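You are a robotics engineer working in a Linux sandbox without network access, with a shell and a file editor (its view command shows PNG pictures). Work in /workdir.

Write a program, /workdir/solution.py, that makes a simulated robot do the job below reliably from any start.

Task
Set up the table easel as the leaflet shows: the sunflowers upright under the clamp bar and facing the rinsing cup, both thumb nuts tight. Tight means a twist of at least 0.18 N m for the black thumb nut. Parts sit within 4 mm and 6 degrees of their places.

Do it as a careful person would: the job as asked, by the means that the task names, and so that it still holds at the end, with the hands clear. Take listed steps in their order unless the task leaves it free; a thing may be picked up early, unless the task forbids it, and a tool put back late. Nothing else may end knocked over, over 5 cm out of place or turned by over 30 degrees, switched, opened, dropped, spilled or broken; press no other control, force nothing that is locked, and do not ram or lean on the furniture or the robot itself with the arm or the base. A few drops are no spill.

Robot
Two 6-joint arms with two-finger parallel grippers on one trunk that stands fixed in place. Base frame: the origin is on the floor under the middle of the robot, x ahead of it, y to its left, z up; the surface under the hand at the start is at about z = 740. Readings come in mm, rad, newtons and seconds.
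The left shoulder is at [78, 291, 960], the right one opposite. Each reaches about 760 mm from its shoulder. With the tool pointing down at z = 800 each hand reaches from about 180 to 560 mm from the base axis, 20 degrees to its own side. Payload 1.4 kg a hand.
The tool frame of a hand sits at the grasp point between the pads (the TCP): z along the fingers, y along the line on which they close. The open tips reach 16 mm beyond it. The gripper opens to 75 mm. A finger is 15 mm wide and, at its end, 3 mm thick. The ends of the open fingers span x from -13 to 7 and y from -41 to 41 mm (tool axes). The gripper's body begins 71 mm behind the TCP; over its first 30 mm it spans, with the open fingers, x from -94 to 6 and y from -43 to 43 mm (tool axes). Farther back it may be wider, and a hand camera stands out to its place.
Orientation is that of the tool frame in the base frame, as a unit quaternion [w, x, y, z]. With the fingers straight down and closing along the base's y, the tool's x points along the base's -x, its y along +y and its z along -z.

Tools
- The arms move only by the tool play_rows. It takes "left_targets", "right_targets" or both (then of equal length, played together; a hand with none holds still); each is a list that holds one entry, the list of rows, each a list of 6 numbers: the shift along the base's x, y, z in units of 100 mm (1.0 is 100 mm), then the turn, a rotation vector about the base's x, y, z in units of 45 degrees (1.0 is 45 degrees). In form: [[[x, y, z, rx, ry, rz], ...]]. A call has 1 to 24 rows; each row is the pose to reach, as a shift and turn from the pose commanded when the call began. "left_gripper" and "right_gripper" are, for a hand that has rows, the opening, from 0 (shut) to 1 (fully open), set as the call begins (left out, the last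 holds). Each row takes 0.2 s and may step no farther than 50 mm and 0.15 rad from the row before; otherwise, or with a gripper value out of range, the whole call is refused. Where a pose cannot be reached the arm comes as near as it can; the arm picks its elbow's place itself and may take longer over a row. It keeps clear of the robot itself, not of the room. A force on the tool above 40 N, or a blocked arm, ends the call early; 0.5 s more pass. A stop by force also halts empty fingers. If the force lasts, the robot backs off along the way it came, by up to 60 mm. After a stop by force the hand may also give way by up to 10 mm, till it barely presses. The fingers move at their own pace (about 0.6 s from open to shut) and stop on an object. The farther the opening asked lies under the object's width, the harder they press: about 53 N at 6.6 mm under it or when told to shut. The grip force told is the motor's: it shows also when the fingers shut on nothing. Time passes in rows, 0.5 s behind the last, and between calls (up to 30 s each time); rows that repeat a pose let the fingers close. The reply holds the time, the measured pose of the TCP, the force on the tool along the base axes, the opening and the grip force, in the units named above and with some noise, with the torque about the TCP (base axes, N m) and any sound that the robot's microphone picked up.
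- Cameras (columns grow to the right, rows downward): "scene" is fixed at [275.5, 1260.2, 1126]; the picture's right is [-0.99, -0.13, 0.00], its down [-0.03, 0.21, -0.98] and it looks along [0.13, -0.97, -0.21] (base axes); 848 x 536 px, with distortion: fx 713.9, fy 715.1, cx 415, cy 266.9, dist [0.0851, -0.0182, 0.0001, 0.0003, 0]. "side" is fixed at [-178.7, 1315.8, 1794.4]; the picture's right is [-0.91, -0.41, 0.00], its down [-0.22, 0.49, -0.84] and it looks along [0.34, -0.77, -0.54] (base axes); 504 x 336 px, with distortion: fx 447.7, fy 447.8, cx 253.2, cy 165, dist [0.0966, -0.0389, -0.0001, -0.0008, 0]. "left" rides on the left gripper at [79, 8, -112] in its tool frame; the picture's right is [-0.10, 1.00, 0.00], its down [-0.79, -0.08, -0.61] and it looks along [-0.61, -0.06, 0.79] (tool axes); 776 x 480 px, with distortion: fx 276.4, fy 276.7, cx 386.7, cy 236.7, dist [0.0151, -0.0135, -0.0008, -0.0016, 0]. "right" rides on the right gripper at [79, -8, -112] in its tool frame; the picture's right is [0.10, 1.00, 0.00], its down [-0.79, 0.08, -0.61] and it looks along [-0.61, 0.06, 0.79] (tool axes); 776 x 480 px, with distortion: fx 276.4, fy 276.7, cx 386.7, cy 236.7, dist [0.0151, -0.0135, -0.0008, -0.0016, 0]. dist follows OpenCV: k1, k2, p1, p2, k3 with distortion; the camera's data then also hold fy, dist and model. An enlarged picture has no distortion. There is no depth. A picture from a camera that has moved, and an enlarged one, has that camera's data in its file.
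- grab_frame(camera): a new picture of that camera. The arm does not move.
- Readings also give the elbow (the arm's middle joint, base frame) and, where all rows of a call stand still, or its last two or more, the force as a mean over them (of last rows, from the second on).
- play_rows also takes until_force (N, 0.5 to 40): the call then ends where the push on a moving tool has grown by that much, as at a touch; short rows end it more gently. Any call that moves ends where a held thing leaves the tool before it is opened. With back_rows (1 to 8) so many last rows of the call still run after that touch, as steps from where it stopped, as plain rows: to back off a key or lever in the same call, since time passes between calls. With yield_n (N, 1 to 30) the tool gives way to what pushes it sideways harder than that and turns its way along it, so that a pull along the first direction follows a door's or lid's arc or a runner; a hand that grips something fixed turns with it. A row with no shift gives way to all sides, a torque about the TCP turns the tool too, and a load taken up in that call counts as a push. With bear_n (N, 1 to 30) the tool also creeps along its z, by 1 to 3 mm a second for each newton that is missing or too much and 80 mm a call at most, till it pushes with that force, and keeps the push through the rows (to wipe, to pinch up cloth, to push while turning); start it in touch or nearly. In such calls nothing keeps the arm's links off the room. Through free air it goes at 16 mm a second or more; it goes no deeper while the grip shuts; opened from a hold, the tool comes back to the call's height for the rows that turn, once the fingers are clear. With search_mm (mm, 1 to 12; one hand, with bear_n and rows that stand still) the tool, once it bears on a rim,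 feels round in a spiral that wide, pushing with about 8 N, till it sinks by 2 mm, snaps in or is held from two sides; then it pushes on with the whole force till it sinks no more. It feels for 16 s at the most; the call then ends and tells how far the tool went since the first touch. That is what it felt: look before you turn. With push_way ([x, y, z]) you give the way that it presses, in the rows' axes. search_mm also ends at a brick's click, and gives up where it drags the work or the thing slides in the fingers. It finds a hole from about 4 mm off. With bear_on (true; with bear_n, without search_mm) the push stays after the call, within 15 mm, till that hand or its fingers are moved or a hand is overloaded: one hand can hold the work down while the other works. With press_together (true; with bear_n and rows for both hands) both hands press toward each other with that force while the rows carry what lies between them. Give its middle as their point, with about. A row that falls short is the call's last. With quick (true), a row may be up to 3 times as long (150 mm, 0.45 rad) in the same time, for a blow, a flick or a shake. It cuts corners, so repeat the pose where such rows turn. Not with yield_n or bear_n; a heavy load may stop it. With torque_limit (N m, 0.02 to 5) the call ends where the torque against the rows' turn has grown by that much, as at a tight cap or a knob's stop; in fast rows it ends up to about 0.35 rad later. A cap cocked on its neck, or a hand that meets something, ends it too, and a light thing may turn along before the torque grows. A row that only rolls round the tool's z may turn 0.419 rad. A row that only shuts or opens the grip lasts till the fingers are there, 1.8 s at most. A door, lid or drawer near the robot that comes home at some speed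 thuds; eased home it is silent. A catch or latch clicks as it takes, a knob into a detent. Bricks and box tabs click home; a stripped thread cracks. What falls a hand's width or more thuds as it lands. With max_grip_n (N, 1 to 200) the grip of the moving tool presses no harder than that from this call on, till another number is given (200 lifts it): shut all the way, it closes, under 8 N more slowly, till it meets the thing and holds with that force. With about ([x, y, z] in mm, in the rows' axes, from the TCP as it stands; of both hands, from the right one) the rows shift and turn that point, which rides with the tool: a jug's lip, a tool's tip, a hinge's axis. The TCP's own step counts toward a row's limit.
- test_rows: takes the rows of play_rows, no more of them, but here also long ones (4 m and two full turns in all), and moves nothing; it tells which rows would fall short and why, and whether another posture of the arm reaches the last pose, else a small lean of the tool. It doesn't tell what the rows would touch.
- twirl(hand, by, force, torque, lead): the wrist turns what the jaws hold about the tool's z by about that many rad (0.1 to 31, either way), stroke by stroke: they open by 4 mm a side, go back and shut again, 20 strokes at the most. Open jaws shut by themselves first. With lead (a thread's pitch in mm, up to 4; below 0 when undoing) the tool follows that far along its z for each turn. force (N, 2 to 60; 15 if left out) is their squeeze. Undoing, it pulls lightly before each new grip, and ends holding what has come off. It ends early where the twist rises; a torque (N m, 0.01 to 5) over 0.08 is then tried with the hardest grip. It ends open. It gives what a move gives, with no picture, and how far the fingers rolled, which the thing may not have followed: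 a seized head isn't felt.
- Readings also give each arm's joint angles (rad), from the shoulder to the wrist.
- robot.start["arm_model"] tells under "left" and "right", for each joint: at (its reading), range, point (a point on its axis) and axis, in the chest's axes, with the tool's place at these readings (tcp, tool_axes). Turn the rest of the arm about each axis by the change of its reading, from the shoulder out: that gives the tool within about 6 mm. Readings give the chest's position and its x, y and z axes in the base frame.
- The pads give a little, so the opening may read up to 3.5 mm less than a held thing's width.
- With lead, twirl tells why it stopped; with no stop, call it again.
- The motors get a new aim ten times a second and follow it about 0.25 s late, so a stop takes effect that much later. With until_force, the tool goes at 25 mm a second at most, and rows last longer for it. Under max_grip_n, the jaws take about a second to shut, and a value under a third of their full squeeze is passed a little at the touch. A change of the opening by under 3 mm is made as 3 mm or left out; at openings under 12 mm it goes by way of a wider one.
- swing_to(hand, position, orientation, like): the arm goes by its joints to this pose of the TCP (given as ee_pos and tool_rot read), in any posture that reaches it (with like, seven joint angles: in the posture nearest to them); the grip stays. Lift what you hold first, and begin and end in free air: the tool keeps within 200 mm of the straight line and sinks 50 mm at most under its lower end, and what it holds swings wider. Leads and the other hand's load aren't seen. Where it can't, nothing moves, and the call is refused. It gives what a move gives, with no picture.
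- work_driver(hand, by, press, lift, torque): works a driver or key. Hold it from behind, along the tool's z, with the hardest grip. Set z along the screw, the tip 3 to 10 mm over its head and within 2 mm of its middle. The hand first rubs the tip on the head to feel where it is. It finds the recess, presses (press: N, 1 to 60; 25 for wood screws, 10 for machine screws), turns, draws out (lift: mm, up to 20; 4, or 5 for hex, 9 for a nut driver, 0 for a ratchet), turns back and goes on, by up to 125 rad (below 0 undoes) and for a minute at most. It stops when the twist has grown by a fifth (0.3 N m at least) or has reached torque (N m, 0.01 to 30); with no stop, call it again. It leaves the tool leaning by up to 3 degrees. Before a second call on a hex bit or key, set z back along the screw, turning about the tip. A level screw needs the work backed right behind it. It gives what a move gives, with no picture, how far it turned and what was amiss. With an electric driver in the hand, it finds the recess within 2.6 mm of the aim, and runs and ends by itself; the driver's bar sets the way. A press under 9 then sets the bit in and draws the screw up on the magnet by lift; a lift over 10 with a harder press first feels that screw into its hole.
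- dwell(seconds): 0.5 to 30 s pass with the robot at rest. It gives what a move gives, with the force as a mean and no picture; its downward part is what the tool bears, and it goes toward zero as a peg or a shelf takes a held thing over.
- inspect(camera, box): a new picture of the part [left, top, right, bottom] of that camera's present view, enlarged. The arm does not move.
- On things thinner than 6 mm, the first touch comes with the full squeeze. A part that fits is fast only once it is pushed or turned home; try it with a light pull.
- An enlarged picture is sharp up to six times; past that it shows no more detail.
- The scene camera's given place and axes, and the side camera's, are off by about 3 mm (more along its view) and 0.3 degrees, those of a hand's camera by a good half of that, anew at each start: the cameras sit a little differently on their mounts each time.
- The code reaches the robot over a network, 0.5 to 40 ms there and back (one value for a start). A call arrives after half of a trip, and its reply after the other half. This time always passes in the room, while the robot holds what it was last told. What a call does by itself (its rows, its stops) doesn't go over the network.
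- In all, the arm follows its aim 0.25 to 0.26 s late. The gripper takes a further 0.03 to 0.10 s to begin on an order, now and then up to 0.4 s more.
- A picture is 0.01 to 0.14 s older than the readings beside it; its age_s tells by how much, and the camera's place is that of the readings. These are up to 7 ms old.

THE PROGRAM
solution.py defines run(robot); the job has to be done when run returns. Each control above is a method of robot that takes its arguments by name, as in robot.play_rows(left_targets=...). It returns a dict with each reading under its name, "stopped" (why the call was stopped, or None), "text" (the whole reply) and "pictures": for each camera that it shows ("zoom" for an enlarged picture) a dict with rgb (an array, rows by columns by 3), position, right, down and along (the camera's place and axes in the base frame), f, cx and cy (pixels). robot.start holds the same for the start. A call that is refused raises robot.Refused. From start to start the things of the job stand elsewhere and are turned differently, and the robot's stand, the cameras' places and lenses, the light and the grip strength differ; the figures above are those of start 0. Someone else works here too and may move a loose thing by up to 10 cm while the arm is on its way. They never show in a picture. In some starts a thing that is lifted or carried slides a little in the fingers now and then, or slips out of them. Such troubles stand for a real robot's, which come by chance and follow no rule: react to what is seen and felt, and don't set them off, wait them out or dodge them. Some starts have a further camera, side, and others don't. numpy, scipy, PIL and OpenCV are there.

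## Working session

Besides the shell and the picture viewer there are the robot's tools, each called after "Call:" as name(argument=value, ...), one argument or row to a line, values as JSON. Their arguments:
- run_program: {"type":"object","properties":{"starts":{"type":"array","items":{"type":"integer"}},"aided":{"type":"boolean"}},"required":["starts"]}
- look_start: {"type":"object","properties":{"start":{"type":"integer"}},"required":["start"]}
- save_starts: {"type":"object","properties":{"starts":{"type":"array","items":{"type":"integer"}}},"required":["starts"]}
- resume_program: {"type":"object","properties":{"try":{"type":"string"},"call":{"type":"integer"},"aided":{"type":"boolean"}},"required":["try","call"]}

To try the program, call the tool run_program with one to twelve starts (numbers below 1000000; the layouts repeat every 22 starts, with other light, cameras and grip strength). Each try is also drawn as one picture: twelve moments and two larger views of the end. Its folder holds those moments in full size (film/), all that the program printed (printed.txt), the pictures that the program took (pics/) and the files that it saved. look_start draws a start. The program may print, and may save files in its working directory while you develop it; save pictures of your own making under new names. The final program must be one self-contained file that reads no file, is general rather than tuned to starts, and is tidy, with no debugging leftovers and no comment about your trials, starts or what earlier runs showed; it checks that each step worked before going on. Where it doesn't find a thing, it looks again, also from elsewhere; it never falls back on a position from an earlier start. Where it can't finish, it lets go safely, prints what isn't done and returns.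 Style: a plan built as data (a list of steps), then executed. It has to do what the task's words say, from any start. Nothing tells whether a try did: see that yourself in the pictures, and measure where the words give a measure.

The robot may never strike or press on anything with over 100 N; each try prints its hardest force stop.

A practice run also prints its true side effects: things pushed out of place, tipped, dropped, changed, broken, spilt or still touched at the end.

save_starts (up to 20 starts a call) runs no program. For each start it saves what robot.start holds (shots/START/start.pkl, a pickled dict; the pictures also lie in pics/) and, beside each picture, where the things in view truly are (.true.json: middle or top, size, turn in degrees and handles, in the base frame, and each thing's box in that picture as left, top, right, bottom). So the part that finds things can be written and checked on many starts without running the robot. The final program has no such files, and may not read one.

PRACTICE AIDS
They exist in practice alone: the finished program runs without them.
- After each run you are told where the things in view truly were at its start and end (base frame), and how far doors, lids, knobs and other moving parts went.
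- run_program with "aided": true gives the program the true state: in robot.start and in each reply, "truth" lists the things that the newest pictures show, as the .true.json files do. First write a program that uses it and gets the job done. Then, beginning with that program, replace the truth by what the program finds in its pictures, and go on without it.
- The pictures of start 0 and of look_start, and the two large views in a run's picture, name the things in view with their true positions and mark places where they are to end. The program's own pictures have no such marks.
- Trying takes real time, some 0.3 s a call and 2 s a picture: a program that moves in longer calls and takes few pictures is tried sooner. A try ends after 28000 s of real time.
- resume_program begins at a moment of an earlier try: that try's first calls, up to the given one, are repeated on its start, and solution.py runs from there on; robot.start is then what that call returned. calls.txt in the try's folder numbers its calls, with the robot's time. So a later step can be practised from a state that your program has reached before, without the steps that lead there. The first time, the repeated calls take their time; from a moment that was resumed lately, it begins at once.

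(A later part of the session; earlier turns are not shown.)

```bash
cd /workdir; cat src/a_geom.py src/b_shapes.py
```

```text
"""Sets up the table easel: uprights, ledge, canvas, clamp bar, head bar, thumb nuts and rinsing cup.

The steps are listed in PLAN, at the end of the file. The parts are found by their colours and outlines, and then
followed by fitting their edges to pictures; the same fits correct the arms' and the cameras' errors. Each part is
set over its place by sight, eased down by feel and looked at once more after it is let go of.
Lengths are in millimetres, angles in radians, and poses are 4 x 4 matrices in the base frame unless said otherwise.
"""
import copy
import math
from collections import namedtuple

import cv2
import numpy as np
from scipy.ndimage import maximum_filter1d
from scipy.spatial import ConvexHull
from scipy.spatial.transform import Rotation

# ---------------------------------------------------------------- geometry

EX, EY, EZ = np.eye(3)
DEG = math.pi / 180
TABLE = 740.0


def unit(v):
    v = np.asarray(v, float)
    return v / np.linalg.norm(v, axis=-1, keepdims=True)


def wrap(a):
    return (a + math.pi) % (2 * math.pi) - math.pi


def rot(v):
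    return cv2.Rodrigues(np.asarray(v, float))[0]


def rotvec(R):
    return Rotation.from_matrix(R).as_rotvec()


def skew(v):
    return np.cross(np.eye(3), v)


def pose(p=(0, 0, 0), R=None):
    T = np.eye(4)
    T[:3, 3] = p
    if R is not None:
        T[:3, :3] = R
    return T


def flat_pose(x, y, yaw, z=TABLE):
    return pose((x, y, z), rot(EZ * yaw))


def inv(T):
    return pose(-T[:3, :3].T @ T[:3, 3], T[:3, :3].T)


def apply(T, P):
    return np.asarray(P, float) @ T[..., :3, :3].swapaxes(-1, -2) + (T[:3, 3] if T.ndim == 2 else T[:, None, :3, 3])


def shifted(T, d):
    return pose(d) @ T


def turned(T, v, about):
    R = rot(v)
    return pose(about + R @ (T[:3, 3] - about), R @ T[:3, :3])


def yaw_of(T):
    return math.atan2(T[1, 0], T[0, 0])


def gap(A, B):
    """Shift and turn (base axes) that lead from pose A to pose B."""
    return B[:3, 3] - A[:3, 3], rotvec(B[:3, :3] @ A[:3, :3].T)


def between(A, B, s):
    d, r = gap(A, B)
    return pose(A[:3, 3] + s * d, rot(s * r) @ A[:3, :3])


def tool_axes(heading, lean):
    """Fingers down, leaning by `lean` so that they point toward `heading`; the camera trails."""
    return rot(EZ * heading) @ rot(-EY * lean) @ np.diag([-1.0, 1.0, -1.0])


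# ---------------------------------------------------------------- kinematics

SIDE = {"left": 1.0, "right": -1.0}
OTHER = {"left": "right", "right": "left"}
UPPER, FORE, FORE_RISE, WRIST, HAND = 264.0, 245.0, 60.0, 74.0, np.array([44.0, 0.0, 166.3])
FLIP = np.diag([-1.0, 1.0, -1.0])
Q_LOW = np.array([-2.5, -1.536, 0.035, -1.536, -1.536, -2.059])
Q_HIGH = np.array([2.5, 2.059, 3.054, 1.536, 1.536, 2.059])


def arm_base(hand):
    return np.array([60.0, 300.0 * SIDE[hand], 960.0])


def joints_of(hand, reading):
    """The seven joint readings as six angles that turn the same way on both arms."""
    s = SIDE[hand]
    r = reading
    return np.array([-s * r[0], r[1], r[3], r[4], s * (r[5] - math.pi / 2), s * r[6]])


def chain(hand, q):
    """Points and axes of the six joints, and the tool's pose, for one posture or an array of them."""
    q = np.asarray(q, float)
    angles = np.stack([q[..., 0], q[..., 1], q[..., 1] + q[..., 2] - math.pi / 2,
                       q[..., 1:4].sum(-1) - math.pi, q[..., 4], q[..., 5]])[..., None]
    c, s = np.cos(angles), np.sin(angles)
    out, side = c[0] * EX + s[0] * EY, c[0] * EY - s[0] * EX
    p1 = arm_base(hand) + 0 * out
    p2 = p1 + 20.0 * out
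    p3 = p2 + UPPER * (s[1] * out + c[1] * EZ)
    p4 = p3 + FORE * (c[2] * out - s[2] * EZ) + FORE_RISE * (s[2] * out + c[2] * EZ)
    wx, wz = c[3] * out - s[3] * EZ, s[3] * out + c[3] * EZ
    p5 = p4 - WRIST * wz
    by, bz = c[4] * side + s[4] * wz, c[4] * wz - s[4] * side
    T = np.zeros(q.shape[:-1] + (4, 4))
    T[..., :3, :3] = np.stack([-c[5] * wx - s[5] * by, c[5] * by - s[5] * wx, -bz], -1)
    T[..., :3, 3], T[..., 3, 3] = p5 + T[..., :3, :3] @ HAND, 1.0
    return np.stack([p1, p2, p3, p4, p5, p5], -2), np.stack([EZ + 0 * out, side, side, side, wx, bz], -2), T


def forward(hand, q):
    return chain(hand, q)[2]


def inverse(hand, T):
    """Joint angles (elbow up) for one tool pose or an array of them; out of reach the elbow is straight."""
    R = T[..., :3, :3]
    w = T[..., :3, 3] - R @ HAND - arm_base(hand)
    a = np.arctan2(w[..., 1], w[..., 0])
    ca, sa, M = np.cos(a)[..., None], np.sin(a)[..., None], R @ FLIP
    m0, m1 = ca * M[..., 0, :] + sa * M[..., 1, :], ca * M[..., 1, :] - sa * M[..., 0, :]
    pitch = np.arctan2(m0[..., 2], M[..., 2, 2])
    r = np.hypot(w[..., 0], w[..., 1]) - 20.0 + WRIST * np.sin(pitch)
    h = w[..., 2] + WRIST * np.cos(pitch)
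    fore = math.hypot(FORE, FORE_RISE)
    k = np.clip((r * r + h * h - UPPER ** 2 - fore ** 2) / (2 * UPPER * fore), -1, 1)
    bend = np.arccos(k)
    q2 = np.arctan2(r, h) - np.arctan2(fore * np.sin(bend), UPPER + fore * k)
    q3 = bend + math.atan2(FORE_RISE, FORE)
    return np.stack([a, q2, q3, wrap(pitch + math.pi - q2 - q3), np.arcsin(np.clip(-m1[..., 2], -1, 1)),
                     np.arctan2(m1[..., 0], m1[..., 1])], -1)


def slack(q):
    """How far (rad) a posture is from its nearest limit, a straight elbow or a folded wrist."""
    limits = np.minimum(q - Q_LOW, Q_HIGH - q).min(-1)
    return np.minimum(limits, np.minimum((q[..., 2] - 0.42) * 0.5, (1.4 - np.abs(q[..., 4])) * 0.7))
# ---------------------------------------------------------------- shapes of the parts

OUTER, RIM = 0, 1
BEVEL = 0.15


class Solid:
    """A convex body, kept as its corners and its bounding planes."""

    def __init__(self, corners):
        self.corners = np.asarray(corners, float)
        planes = ConvexHull(self.corners).equations
        _, first = np.unique(np.round(planes, 4) + 0.0, axis=0, return_index=True)
        self.normals, self.offsets = planes[first, :3], planes[first, 3]
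        self.middle = (self.corners.min(0) + self.corners.max(0)) / 2
        self.radius = np.linalg.norm(self.corners - self.middle, axis=1).max()

    def distance(self, P):
        return (P @ self.normals.T + self.offsets).max(-1)

    def skin(self, spacing):
        """Points spread over the surface, corners included."""
        points = [self.corners]
        for a, b, c in self.corners[ConvexHull(self.corners).simplices]:
            n = int(2 * max(np.linalg.norm(b - a), np.linalg.norm(c - a), np.linalg.norm(c - b)) / spacing) + 1
            u, v = np.divmod(np.arange((n + 1) ** 2), n + 1)
            points.append((a + np.outer(u, b - a) / n + np.outer(v, c - a) / n)[u + v <= n])
        points = np.vstack(points)
        first = np.unique(np.round(points / spacing), axis=0, return_index=True)[1]
        return np.unique(np.vstack([self.corners, points[first]]), axis=0)

    def hides(self, eye, P, grow):
        """Which of the points P lie behind this body, grown by so much, as seen from eye."""
        start = self.normals @ eye + self.offsets - grow
        slope = (P - eye) @ self.normals.T
        slope[np.abs(slope) < 1e-9] = 1e-9
        t = -start / slope
        enter = np.where(slope < 0, t, 0.0).max(1)
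        leave = np.where(slope > 0, t, 1.0).min(1)
        return np.maximum(enter, 0.0) < np.minimum(leave, 1.0)


def cuboid(lo, hi):
    return Solid([[x, y, z] for x in (lo[0], hi[0]) for y in (lo[1], hi[1]) for z in (lo[2], hi[2])])


def drum(radius, z0, z1, x=0.0, y=0.0):
    a = np.arange(12) * math.pi / 6
    return Solid([[x + radius * math.cos(t), y + radius * math.sin(t), z] for t in a for z in (z0, z1)])


class Shape:
    """A part as points along its edges (for pictures) and convex bodies (for hiding and clearance)."""

    def __init__(self, wood_below=-np.inf):
        self.wood_below, self.solids, self.rounds, self.rows = wood_below, [], [], []

    def line(self, a, b, n1, n2, kind):
        inward = BEVEL * (n1 + n2) if kind == OUTER else 0.0
        a, b = np.array(a, float) - inward, np.array(b, float) - inward
        length = np.linalg.norm(b - a)
        count = int(np.clip(length / 2.0, 5, 40))
        for s in np.linspace(1.5 / length, 1 - 1.5 / length, count):
            self.rows.append(np.r_[a + s * (b - a), unit(b - a), n1, n2, kind, self.edge_count()])
        self.rows[-1][-1] += 0.5

    def edge_count(self):
        return math.ceil(self.rows[-1][-1]) if self.rows else 0

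    def box(self, lo, hi, without=None):
        """A block; `without` = (axis, end) leaves out the edges of one face."""
        self.solids.append(cuboid(lo, hi))
        ends, axes = np.array([lo, hi], float), np.eye(3)
        for k in range(3):
            i, j = (k + 1) % 3, (k + 2) % 3
            for u in (0, 1):
                for v in (0, 1):
                    if without in ((i, u), (j, v)):
                        continue
                    a = ends[u, i] * axes[i] + ends[v, j] * axes[j]
                    self.line(a + lo[k] * axes[k], a + hi[k] * axes[k],
                              (2 * u - 1) * axes[i], (2 * v - 1) * axes[j], OUTER)
        return self

    def slot(self, x, y, z, wide, deep, face=1):
        c = [np.array([x + i * wide / 2, y + j * deep / 2, z]) for i, j in ((-1, -1), (1, -1), (1, 1), (-1, 1))]
        for k, wall in enumerate((EY, -EX, -EY, EX)):
            self.line(c[k], c[(k + 1) % 4], face * EZ, wall, RIM)
        return self

    def ring(self, x, y, z, radius, face=1, kind=RIM):
        count = 4 * int(np.clip(radius, 4, 12))
        for k in range(count):
            a = 2 * math.pi * (k + 0.5) / count
            out = np.array([math.cos(a), math.sin(a), 0.0])
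            self.rows.append(np.r_[np.array([x, y, z]) + radius * out, np.cross(EZ, out), face * EZ,
                                   out if kind == OUTER else -out, kind, self.edge_count()])
            if (k + 1) % (count // 4) == 0:
                self.rows[-1][-1] += 0.5
        return self

    def round(self, radius, z0, z1):
        self.solids.append(drum(radius, z0, z1))
        self.rounds.append((radius, z0, z1))
        return self

    def done(self):
        self.rows = np.array(self.rows)
        self.rows[:, -1] = np.floor(self.rows[:, -1])
        corners = np.vstack([s.corners for s in self.solids])
        self.lo, self.hi = corners.min(0), corners.max(0)
        self.middle, self.radius = (self.lo + self.hi) / 2, np.linalg.norm(self.hi - self.lo) / 2
        self.corners = corners
        self.skin = np.vstack([s.skin(11.0) for s in self.solids])
        return self

    def edges(self, eye):
        """Rows (point, tangent, two face normals, kind, edge number) of the edges turned toward eye."""
        rows, number = [self.rows], self.rows[-1, -1]
        reach, toward = math.hypot(eye[0], eye[1]), math.atan2(eye[1], eye[0])
        for radius, z0, z1 in self.rounds:
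            for sign in (-1, 1) if reach > 1.5 * radius else ():
                a = toward + sign * math.acos(radius / reach)
                out, number = np.array([math.cos(a), math.sin(a), 0.0]), number + 1
                front = np.array([math.cos(toward), math.sin(toward), 0.0])
                rows.append([np.r_[radius * out + z * EZ, EZ, front, unit(out - 0.3 * front), OUTER, number]
                             for z in np.linspace(z0 + 1, z1 - 1, int(np.clip((z1 - z0) / 1.5, 4, 16)))])
        rows = np.vstack(rows)
        sight = unit(eye - rows[:, :3])
        f1, f2 = (sight * rows[:, 6:9]).sum(1), (sight * rows[:, 9:12]).sum(1)
        facing = np.where(rows[:, 12] == OUTER, np.maximum(f1, f2), f1)
        keep = facing > 0.08
        return rows[keep], f1[keep], f2[keep]


# The frames of the foot and the bars sit midway between the two posts, with the easel's front toward -y.
POST_X, BEAM_TOP, PLATE_TOP, RECESS_Y = 60.0, 40.0, 18.0, -75.0
SHOULDER, POST_TOP, STUD_TOP = 62.0, 236.0, 258.6
GROOVE_Y = -21.0
MORTISE, LEDGE_GROOVE, CLAMP_GROOVE, RECESS = 36.0, 14.8, 7.0, 12.0


def build_shapes():
    foot = Shape(np.inf).box((-110, -22, 0), (110, 22, BEAM_TOP)).ring(0, RECESS_Y, PLATE_TOP, 25.0)
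    foot.box((-90, -110, 0), (90, -22, PLATE_TOP), (1, 1)).box((-90, 22, 0), (90, 60, PLATE_TOP), (1, 0))
    post = Shape(POST_TOP + 0.1).box((-13, -7, 0), (13, 7, SHOULDER), (2, 1))
    post.box((-9, -7, SHOULDER), (9, 7, POST_TOP), (2, 0))
    post.round(2.7, POST_TOP, STUD_TOP).ring(0, 0, STUD_TOP, 2.5, 1, OUTER)
    ledge = Shape(np.inf).box((-108, -36, 0), (108, 14, 26)).slot(0, GROOVE_Y, 26, 184.2, 16.6)
    clamp = Shape(np.inf).box((-82, -38, 0), (82, 14, 18))
    head = Shape(np.inf).box((-85, -12, 0), (85, 12, 14))
    for s in (-1, 1):
        foot.slot(s * POST_X, 0, BEAM_TOP, 26.8, 14.6)
        ledge.slot(s * POST_X, 0, 26, 19.1, 14.8).slot(s * POST_X, 0, 0, 19.1, 14.8, -1)
        clamp.slot(s * POST_X, 0, 18, 19.1, 14.9).slot(s * POST_X, 0, 0, 19.1, 14.9, -1)
        head.ring(s * POST_X, 0, 14, 3.8).ring(s * POST_X, 0, 0, 3.8, -1)
        post.line((13 * s, -7, SHOULDER), (13 * s, 7, SHOULDER), EZ, s * EX, OUTER)
    cup = Shape().round(24, 0, 50).ring(0, 0, 50, 24, 1, OUTER).ring(0, 0, 0.3, 24, -1, OUTER).ring(0, 0, 50, 22.4)
    nut = Shape().round(13.8, 5, 13).ring(0, 0, 14, 13.2, 1, OUTER).ring(0, 0, 4.2, 13.2, -1, OUTER)
    nut.ring(0, 0, 14, 2.8).solids.append(drum(9, 0, 5))
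    leaflet = Shape()
    leaflet.solids.append(Solid([[x, y, z] for x in (-210, 210) for y, z in ((0, 0), (152, 264), (192, 0))]))
    up, face = unit([0, 152, 262]), unit([0, -262, 152])
    for s in (-1, 1):
        leaflet.line((210 * s, 0, 2), (210 * s, 152, 264), face, s * EX, OUTER)
    leaflet.line((-210, 0, 2), (210, 0, 2), face, -up, OUTER)
    leaflet.line((-210, 152, 264), (210, 152, 264), face, up, OUTER)
    shapes = dict(foot=foot, post=post, ledge=ledge, clamp=clamp, head=head, cup=cup, nut=nut, leaflet=leaflet,
                  canvas=Shape().box((-90, -7.5, 0), (90, 7.5, 130)),
                  block=Shape(np.inf).box((-105, -30, 0), (105, 30, 18)))
    return {kind: shape.done() for kind, shape in shapes.items()}


SHAPES = build_shapes()

# ---------------------------------------------------------------- the robot's own shape

FINGER = [(-9, 0, 16), (7, 0, 16), (-9, 3.5, 16), (7, 3.5, 16), (7, 11, -25), (7, 25, -58), (7, 25, -71),
          (7, 0, -71), (-94, 0, -71), (-94, 12, -71), (-94, 0, -63), (-94, 12, -63)]
FINGERS = {s: Solid(np.array(FINGER) * (1, s, 1)) for s in (-1, 1)}
FINGER_SKIN = FINGERS[1].skin(9.0)
PALM = [cuboid((-94, -46, -101), (6, 46, -71)), drum(33, -225, -101, x=-44), cuboid((-20, -12, -130), (80, 12, -114)),
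        cuboid((72, -20, -140), (104, 20, -108))]
PALM_SKIN = np.vstack([s.skin(18.0) for s in PALM])
PALM_BALLS = np.array([(-20, 0, -85, 55), (-68, 0, -85, 55), (-44, 0, -135, 38), (-44, 0, -195, 40), (30, 0, -122, 22),
                       (60, 0, -122, 20), (88, 0, -124, 24), (-35, 0, -50, 48), (-5, 0, -10, 32)], float)
BALL = Solid(unit([(i, j, k) for i in (-1, 0, 1) for j in (-1, 0, 1) for k in (-1, 0, 1) if i or j or k]))
CHEST = cuboid((-90, -440, 780), (168, 440, 862))
TRUNK = [CHEST, drum(55, 860, 1800), drum(50, 860, 970, 60, 300), drum(50, 860, 970, 60, -300)]
# The arms stay out of the room to either side of the table.
SURROUNDINGS = [cuboid((150, 690, 700), (1200, 1200, 1020)), cuboid((150, -1300, 700), (1200, -800, 1100))]


def hand_skin(opening):
    side = FINGER_SKIN + (0, opening / 2, 0)
    return np.vstack([side, side * (1, -1, 1), PALM_SKIN])


def arm_balls(points, axes):
    """Centres and radii of balls that cover the links from the shoulder to the wrist."""
    p2, p3, p4, p5 = (points[..., k, :] for k in (1, 2, 3, 4))
    fore = unit(p4 - p3)
    lift = np.cross(fore, axes[..., 1, :])
    centres = [p2 + s * (p3 - p2) for s in (0.0, 0.2, 0.4, 0.6, 0.8, 1.0)]
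    centres += [p3 + s * (p4 - p3) + 55 * (1 - s) * lift for s in (0.15, 0.32, 0.49, 0.66, 0.83, 1.0)]
    centres += [p5, p5 + 62 * axes[..., 4, :]]
    return np.stack(centres, -2), np.array([46.0] * 6 + [40.0] * 6 + [38.0, 46.0])
```

```bash
cd /workdir; cat src/f_rig.py src/g_grasps.py src/e_space.py
```

```text
# ---------------------------------------------------------------- moving and looking

ROW_SHIFT, ROW_TURN, ROWS = 49.0, 0.147, 24
FRICTION = np.array([0.2, 0.75, 0.65, 0.55, 0.5, 0.4]) * DEG
FLEX, ASTRAY = 0.08, 9.0 * DEG
STIFFNESS = np.array([70.0, 70.0, 60.0, 18.0, 22.0, 14.0]) * 1000


class Setback(Exception):
    """Something did not work out."""


class Drive:
    """Keeps, for one arm, the commanded pose and how far each joint trails its command."""

    def __init__(self, hand, q):
        self.hand, self.aim = hand, forward(hand, q)
        self.way = np.zeros(6)
        self.lead = np.column_stack([np.zeros(6), FRICTION])
        self.spread = np.array([np.diag([0.5 * DEG, 0.2 * DEG]) ** 2] * 6)

    def command(self, path, way):
        """The commanded poses that drag the joints along a path, and the ways in which they last move."""
        if slack(path).min() < min(slack(path[0]), 0.0) - 0.02:
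            raise Setback(f"the {self.hand} arm cannot reach so far")
        commands, last = [], path[0].copy()
        way = way.copy()
        for q in path[1:]:
            moving = np.abs(q - last) > 0.02 * DEG
            way[moving], last[moving] = np.sign(q - last)[moving], q[moving]
            commands.append(q + self.lead[:, 0] + way * self.lead[:, 1])
        return forward(self.hand, np.clip(commands, Q_LOW + 0.002, Q_HIGH - 0.002)), way

    def learn(self, before, q):
        trail, travel = inverse(self.hand, self.aim) - q, min(np.linalg.norm(q - before), 1.0)
        for k in np.flatnonzero(self.way):
            self.spread[k] += np.diag([0.3 * DEG, 0.1 * DEG]) ** 2 * (travel + 0.03)
            h = np.array([1.0, self.way[k]])
            gain = self.spread[k] @ h / (h @ self.spread[k] @ h + (0.18 * DEG) ** 2)
            self.lead[k] += gain * (trail[k] - h @ self.lead[k])
            self.spread[k] -= np.outer(gain, h @ self.spread[k])
        self.lead[:, 1] = np.clip(self.lead[:, 1], 0.5 * FRICTION, 2.0 * FRICTION)

    def reset(self, q):
        """After a stop the command is only known to lie near the arm."""
        self.aim, self.way = forward(self.hand, q), np.zeros(6)
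        self.lead[:, 0] = 0.0
        self.spread[:, 0, 0] += (0.7 * DEG) ** 2


class Rig:
    """The robot's controls, in terms of postures and true poses."""

    def __init__(self, robot, world):
        self.robot, self.world, self.reply = robot, world, robot.start
        self.drives = {hand: Drive(hand, world.q[hand]) for hand in SIDE}

    def read(self, reply):
        self.reply = reply
        for hand in SIDE:
            q = joints_of(hand, reply[hand + "_joint angles"])
            points, axes, T = chain(hand, q)
            J = np.cross(axes, T[:3, 3] - points).T
            miss = reply[hand + "_ee_pos"] - T[:3, 3]
            self.world.moved(hand, q + J.T @ np.linalg.solve(J @ J.T + 4000 * np.eye(3), miss))
            self.world.opening[hand] = reply[hand + "_width"]
        return reply.get("stopped")

    def play(self, hand, poses, opening=None, **options):
        """Send commanded poses as rows; tells why the robot stopped early, if it did."""
        drive, steps = self.drives[hand], []
        for A, B in zip([drive.aim, *poses], poses):
            d, r = gap(A, B)
            n = int(max(np.linalg.norm(d) / ROW_SHIFT, np.linalg.norm(r) / ROW_TURN)) + 1
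            steps += [between(A, B, k / n) for k in range(1, n + 1)]
        self.world.flexed(hand, np.zeros(6))
        if opening is not None:
            options[hand + "_gripper"] = float(np.clip(opening / 75.0, 0.0, 1.0))
        for first in range(0, len(steps), ROWS):
            moves = [gap(drive.aim, T) for T in steps[first:first + ROWS]]
            rows = [np.r_[d / 100, r / (45 * DEG)].tolist() for d, r in moves]
            try:
                stopped = self.read(self.robot.play_rows(**{hand + "_targets": [rows]}, **options))
            except self.robot.Refused as refusal:
                raise Setback(f"a move was refused: {refusal}") from None
            drive.aim = steps[first:first + ROWS][-1]
            if not stopped and np.abs(inverse(hand, drive.aim) - self.world.q[hand]).max() > ASTRAY:
                stopped = "it fell short of its aim"
            if stopped:
                drive.reset(self.world.q[hand])
                return stopped
        return None

    def follow(self, hand, postures, pace=1.0, **options):
        """Move through the postures, at a share of the top speed and gently at both ends."""
        drive, before = self.drives[hand], self.world.q[hand]
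        corners = [before, *postures]
        fine = np.vstack([before] + [np.linspace(a, b, int(np.abs(b - a).max() / 0.02) + 2)[1:]
                                     for a, b in zip(corners, corners[1:])])
        T = forward(hand, fine)
        turns = np.arccos(np.clip(((T[1:, :3, :3] * T[:-1, :3, :3]).sum((1, 2)) - 1) / 2, -1, 1))
        shifts = np.linalg.norm(np.diff(T[:, :3, 3], axis=0), axis=1)
        length = np.r_[0.0, np.cumsum(np.maximum(shifts / 42.0, turns / 0.125) + 1e-9)] / pace
        count = int(length[-1] + 1.9) if length[-1] > 0.3 else 1
        speeds = np.minimum(np.minimum(np.arange(count) + 1.0, count - np.arange(count) - 0.4) / 2, 1.0)
        times = np.r_[0.0, np.cumsum(speeds)] / speeds.sum() * length[-1]
        path = np.column_stack([np.interp(times, length, column) for column in fine.T])
        poses, drive.way = drive.command(path, drive.way)
        stopped = self.play(hand, poses, **options)
        if not stopped:
            drive.learn(before, self.world.q[hand])
        return stopped

    def slide(self, hand, *targets, pace=0.6, **options):
        """Move the tool on straight lines through true poses."""
        poses = []
        for A, B in zip([self.world.tool(hand), *targets], targets):
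            d, r = gap(A, B)
            n = int(max(np.linalg.norm(d) / 12.0, np.linalg.norm(r) / 0.06)) + 1
            poses += [between(A, B, k / n) for k in range(1, n + 1)]
        return self.follow(hand, self.world.joints(hand, np.array(poses)), pace, **options)

    def settle(self, hand, T, point, shift=0.4, turn=0.4, tries=5):
        """Bring the tool to a pose, with a point that is fixed to it within `shift` mm; tells how far off it is."""
        for attempt in range(tries + 1):
            now = self.world.tool(hand)
            miss = apply(now @ inv(T), point) - point
            off = max(np.linalg.norm(miss * (1, 1, 0.4)), np.linalg.norm(gap(now, T)[1]) / DEG * shift / turn)
            if off < shift or attempt == tries or self.slide(hand, T, pace=0.3):
                return off

    def bear(self, hand, poses, point, force, **options):
        """Move through true poses in touch with something, pushing at a point with a force besides."""
        drive, q = self.drives[hand], self.world.q[hand]
        points, axes, _ = chain(hand, q)
        strain = np.cross(axes, point - points) @ force / STIFFNESS
        path = np.vstack([q, self.world.joints(hand, np.array(poses)) + strain])
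        commands, drive.way = drive.command(path, drive.way)
        stopped = self.play(hand, commands, **options)
        self.world.flexed(hand, FLEX * (self.world.q[hand] - path[-1]))
        return stopped

    def grip(self, hand, opening, rows=1, **options):
        return self.play(hand, [self.drives[hand].aim] * rows, opening, **options)

    def picture(self, camera, box=None):
        if box is None:
            picture = self.robot.grab_frame(camera=camera)["pictures"][camera]
        else:
            picture = self.robot.inspect(camera=camera, box=box)["pictures"]["zoom"]
        return View(picture)
# ---------------------------------------------------------------- grasps and seats

PAD = np.array([-1.0, 0.0, 8.0])
Grasps = namedtuple("Grasps", "poses widths worth")
Seat = namedtuple("Seat", "pose mouths bases")


def turns_of(count):
    return np.array([pose(R=rot(EZ * 2 * math.pi * k / count)) for k in range(count)])


SYMMETRY = {kind: turns_of(dict(post=2, head=2, cup=24, nut=24).get(kind, 1)) for kind in SHAPES}
# The turns in which each kind rests on the table: as it is laid out, and then after a fall.
UPRIGHT, BACKWARD, FORWARD = 0 * EX, -math.pi / 2 * EX, math.pi / 2 * EX
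EDGEWAYS = (math.pi / 2 + math.atan(4 / (POST_TOP - SHOULDER))) * EY
RESTS = dict(foot=[UPRIGHT], post=[BACKWARD, EDGEWAYS], ledge=[UPRIGHT, BACKWARD, FORWARD],
             clamp=[UPRIGHT, BACKWARD, FORWARD], head=[UPRIGHT, BACKWARD], nut=[UPRIGHT], cup=[UPRIGHT, BACKWARD],
             block=[UPRIGHT], canvas=[UPRIGHT])
# How the flat wooden parts are taken across their length: the middle and width of the grip, the height of the
# fingertips, the places along the length, and the distance from the middle that costs one point of worth.
CROSSWISE = dict(foot=(0, 44, 21, (0, 30, 60, 95), 90), ledge=(-11, 50, 4, (0, 30, 86, 96), 250),
                 clamp=(-12, 52, 3, (0, 25, 50, 70), 200), head=(0, 24, 2.5, (0, 30, 72), 200))


def levelled(part, T):
    """A part's pose, tipped about its middle into the nearest way in which it rests on the table."""
    ups = np.vstack([SYMMETRY[part.kind][:, :3, :3] @ rot(turn)[2] for turn in RESTS[part.kind]]) @ T[:3, :3].T
    up = ups[ups[:, 2].argmax()]
    T = turned(T, np.cross(up, EZ) / np.sinc(math.acos(min(up[2], 1.0)) / math.pi), apply(T, part.shape.middle))
    return shifted(T, (TABLE - apply(T, part.shape.corners)[:, 2].min()) * EZ)


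def surface(part, T, point):
    """The point on a part's top that lies straight over a point within it."""
    column = point + np.outer(np.arange(40.0, 0.0, -0.25), EZ)
    inside = np.any([solid.distance(apply(inv(T), column)) < 0.1 for solid in part.shape.solids], axis=0)
    return column[inside.argmax()]


def grasp_pose(point, closing, down, lean):
    along = rot(closing * lean) @ down
    return pose(point, np.column_stack([np.cross(closing, along), closing, along])) @ pose(-PAD)


def build_grasps(kind):
    """Tool poses in a part's frame, as an array [grasp, symmetry], with their widths and how good they are."""
    found = []

    def add(point, closing, down, leans, width, worth, lift=True, sides=(1, -1)):
        for lean in np.array(leans) * DEG:
            rise = -down * 8.0 * (abs(math.cos(lean)) + abs(math.sin(lean))) * lift
            for side in sides:
                tool = grasp_pose(point + rise, side * closing, down, side * lean)
                found.append((tool, width, worth - 0.3 * lean ** 2))

    leans = (-52, -46, -38, -28, -15, 0, 15, 28, 38, 46, 52)
    if kind == "post":
        for z in (45, 80, 105, 135, 170, 205):
            width = 26 if z < SHOULDER else 18
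            add(np.array([0, 4.5, z]), EX, EY, (-30, -20, -10, 0, 10, 20, 35, 48), width, -abs(z - 90) / 200)
        for z in (80, 105, 135, 170):
            add(np.array([5.5, 0, z]), -EY, EX, (-30, -15, 0, 15, 30, 45), 14, -1.0 - abs(z - 90) / 200)
    elif kind == "nut":
        add(3.0 * EZ, EY, -EZ, leans, 28, 0.0, sides=(1,))
    elif kind == "cup":
        add(24.0 * EZ, EY, -EZ, leans, 48, 0.0, sides=(1,))
        add(32.0 * EZ, EY, -EZ, (-61, -58, -55, 46, 52, 58, 64), 48, -0.2, sides=(1,))
    elif kind == "canvas":
        leans = (-52, -46, -38, -28, -20, -10, 0, 10, 20, 28, 38, 46, 52)
        for x in (-30, -15, 0, 15, 30):
            add(np.array([x, 0, 118.0]), EY, -EZ, leans, 15, -abs(x) / 200, lift=False)
        for x, z, some in ((83, 118, (15, 28, 40, 52, 62, 72, 82, 92)), (83, 85, (62, 72, 82, 92))):
            for s in (1, -1):
                add(np.array([s * x, 0.0, z]), EY, -EZ, s * np.array(some), 15, -0.2, lift=False)
    else:
        middle, width, floor, spots, arm = CROSSWISE[kind]
        height, sides = SHAPES[kind].hi[2], (1,) if kind == "head" else (1, -1)
        for x in sorted({sign * spot for spot in spots for sign in (1, -1)}):
            add(np.array([x, middle, floor]), EY, -EZ, leans, width, -abs(x) / arm, sides=sides)
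        for x in (-30, 0, 30) if kind != "foot" else ():
            for s in sides:
                point = np.array([x, middle - s * (width / 2 - 19), height / 2])
                add(point, EZ, s * EY, (-35, 0, 35), height, -1.0 - abs(x) / arm)
    poses, widths, worth = (np.array(column) for column in zip(*found))
    return Grasps(SYMMETRY[kind] @ poses[:, None], widths, worth)


GRASPS = {kind: build_grasps(kind) for kind in ("foot", "post", "ledge", "canvas", "clamp", "head", "nut", "cup")}


def build_seats():
    """Where each part belongs in the foot's frame, what it rests on, and the openings on its way down.

    An opening is given by the part's height above its place as it gets there, and by the play (mm) that it has.
    """
    base, posts = BEAM_TOP - MORTISE, ("post1", "post2")
    canvas, top, tip = base + SHOULDER + 26 - LEDGE_GROOVE, base + POST_TOP, base + STUD_TOP
    rows = dict(post1=((-POST_X, 0, base), [(BEAM_TOP, 0.5)], ("foot",)),
                post2=((POST_X, 0, base), [(BEAM_TOP, 0.5)], ("foot",)),
                ledge=((0, 0, base + SHOULDER), [(tip, 2.5), (top, 0.5)], posts),
                canvas=((0, GROOVE_Y, canvas), [(canvas + LEDGE_GROOVE, 0.7)], ("ledge",)),
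                clamp=((0, 0, canvas + 130 - CLAMP_GROOVE), [(tip, 2.5), (top, 0.5), (canvas + 130, None)], posts),
                head=((0, 0, top), [(tip, 0.6)], posts),
                nut1=((-POST_X, 0, top + 14), [(tip, 0.5)], posts[:1]),
                nut2=((POST_X, 0, top + 14), [(tip, 0.5)], posts[1:]),
                cup=((0, RECESS_Y, PLATE_TOP - RECESS), [(PLATE_TOP, 0.7)], ("foot",)))
    return {name: Seat(pose(place), [(z - place[2], play) for z, play in mouths], bases)
            for name, (place, mouths, bases) in rows.items()}


SEATS = build_seats()
# ---------------------------------------------------------------- room to move

CRUISE, DICE = 20.0, np.random.default_rng(0)
JOINT_COST = np.array([1.6, 1.4, 1.2, 0.9, 0.9, 0.7])


class Space:
    """What one arm, with this opening and this load, has to keep clear of.

    `load` is a list of (shape, pose in the tool's frame); `scene` maps parts to their poses.
    """

    def __init__(self, world, hand, opening, load=(), scene=None, alone=False, trunk=True):
        self.world, self.hand, self.load = world, hand, list(load)
        if scene is None:
            scene = {part: world.place(part) for part in world.present() if world.carrier(part) != hand}
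        skin = hand_skin(opening)
        self.own = len(skin)
        self.points = np.vstack([skin] + [apply(local, shape.skin) for shape, local in load])
        self.spare = np.zeros(len(self.points))
        self.spare[:self.own] = np.clip(-0.07 * skin[:, 2], 0.0, 7.0)
        self.centre = (self.points.min(0) + self.points.max(0)) / 2
        self.radius = np.linalg.norm(self.points - self.centre, axis=1).max() + 40.0
        self.bodies = [(solid, inv(T), 8.0 if part.kind == "leaflet" else 0.0)
                       for part, T in scene.items() for solid in part.shape.solids]
        self.bodies += [(solid, np.eye(4), 5.0) for solid in TRUNK + SURROUNDINGS if trunk]
        self.other = None if alone else world.balls(OTHER[hand])

    def hand_clearance(self, T):
        """The least gap (mm, 40 at most) between the hand or its load and the things around, for an array of poses."""
        P, centre = apply(T, self.points), apply(T, self.centre[None])[:, 0]
        gaps = np.minimum((P[..., 2] - self.spare).min(1) - TABLE, 40.0)
        for solid, back, extra in self.bodies:
            near = solid.distance(apply(back, centre)) < self.radius
            if near.any():
                distances = solid.distance(apply(back, P[near])) - self.spare - extra
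                gaps[near] = np.minimum(gaps[near], distances.min(1))
        return gaps

    def clearance(self, q):
        """The same for the whole arm, for an array of postures."""
        T = self.world.tool(self.hand, q)
        P = apply(T, self.points)
        balls, radii = self.world.balls(self.hand, q, palm=False)
        gaps = np.minimum(self.hand_clearance(T), (balls[..., 2] - radii).min(1) - 8.0 - TABLE)
        for solid, back, extra in self.bodies:
            gaps = np.minimum(gaps, (solid.distance(apply(back, balls[:, 3:])) - radii[3:]).min(1) - 6.0 - extra)
        gaps = np.minimum(gaps, self.gap_to_balls(P[:, :self.own:3], balls[:, :5], radii[:5]) + 5.0)
        if self.load:
            gaps = np.minimum(gaps, self.gap_to_balls(P[:, self.own::2], balls[:, :12], radii[:12]))
        if self.other is not None:
            gaps = np.minimum(gaps, self.gap_to_other(q))
        return gaps

    def gap_to_other(self, q):
        centres, sizes = self.other
        balls, radii = self.world.balls(self.hand, q, palm=False)
        links = (np.linalg.norm(balls[:, :, None] - centres, axis=-1) - radii[:, None] - sizes).min((1, 2))
        P = apply(self.world.tool(self.hand, q), self.points[::2])
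        return np.minimum(links, self.gap_to_balls(P, centres[None], sizes)) - 8.0

    @staticmethod
    def gap_to_balls(P, centres, radii):
        squares = (P * P).sum(-1)[..., None] - 2 * P @ centres.swapaxes(1, 2) + (centres * centres).sum(-1)[:, None]
        return (np.sqrt(np.maximum(squares.min(1), 0.0)) - radii).min(1)

    def route(self, start, goal, tries=500):
        """Postures that lead from start to goal by free straight stretches in joint space, or None."""
        ends = np.array([start, goal])
        tight = np.minimum(self.clearance(ends), CRUISE) - 2.0
        narrow = min(slack(ends).min() - 0.01, 0.03)

        def free(a, b):
            """The postures on the way from a to b, as far as it is free, and whether that is all the way."""
            q = np.linspace(a, b, int(span(b - a) / 0.06) + 3)
            need = np.minimum((tight + 35.0 * span(q[:, None] - ends)).min(1), CRUISE)
            for first in range(1, len(q), 5):
                some = slice(first, first + 5)
                blocked = (self.clearance(q[some]) < need[some]) | (slack(q[some]) < narrow)
                if blocked.any():
                    return q[:first + blocked.argmax()], False
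            return q, True

        def grow(tree, target):
            """A tree holds ways from one end; lengthen the one that ends nearest to the target."""
            way = tree[span(np.array([way[-1] for way in tree]) - target).argmin()]
            q, arrived = free(way[-1], target)
            tree += [way + [posture] for posture in q[1:][::-1][0 if arrived else 1::5][::-1]]
            return way + [target] if arrived else None

        if free(start, goal)[1]:
            return [start, goal]
        trees = [[[start]], [[goal]]]
        for k in range(tries):
            tree, count = trees[k % 2], len(trees[k % 2])
            grow(tree, self.near(tree[DICE.integers(count)][-1]))
            rest = len(tree) > count and grow(trees[1 - k % 2], tree[-1][-1])
            if rest:
                way = tree[-1] + rest[-2::-1]
                return straightened(way[::-1] if k % 2 else way, lambda a, b: free(a, b)[1])
        return None

    def near(self, q):
        """A posture to try from q: by the joints, or with the tool shifted (mostly up and back) and swung round."""
        if DICE.random() < 0.35:
            return np.clip(q + DICE.normal(0, 0.6, 6) / JOINT_COST, Q_LOW, Q_HIGH)
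        T = forward(self.hand, q)
        shift = DICE.normal(50 * EZ - 40 * T[:3, 2], 70) * DICE.uniform(0.4, 1.6)
        return inverse(self.hand, shifted(turned(T, DICE.normal(0, 0.5) * DICE.random() * EZ, T[:3, 3]), shift))


def span(step):
    return np.linalg.norm(step * JOINT_COST, axis=-1)


def straightened(way, free):
    """The way without needless corners, and with those that stay drawn in."""
    for _ in range(3):
        short, done = [way[0]], 0
        for k in range(1, len(way)):
            if k > done:
                done = next((j for j in range(len(way) - 1, k, -1) if free(short[-1], way[j])), k)
                short.append(way[done])
        way = short
        for k in range(1, len(way) - 1):
            corner = way[k] + DICE.uniform(0.2, 0.5) * ((way[k - 1] + way[k + 1]) / 2 - way[k])
            if free(way[k - 1], corner) and free(corner, way[k + 1]):
                way[k] = corner
    return way
```

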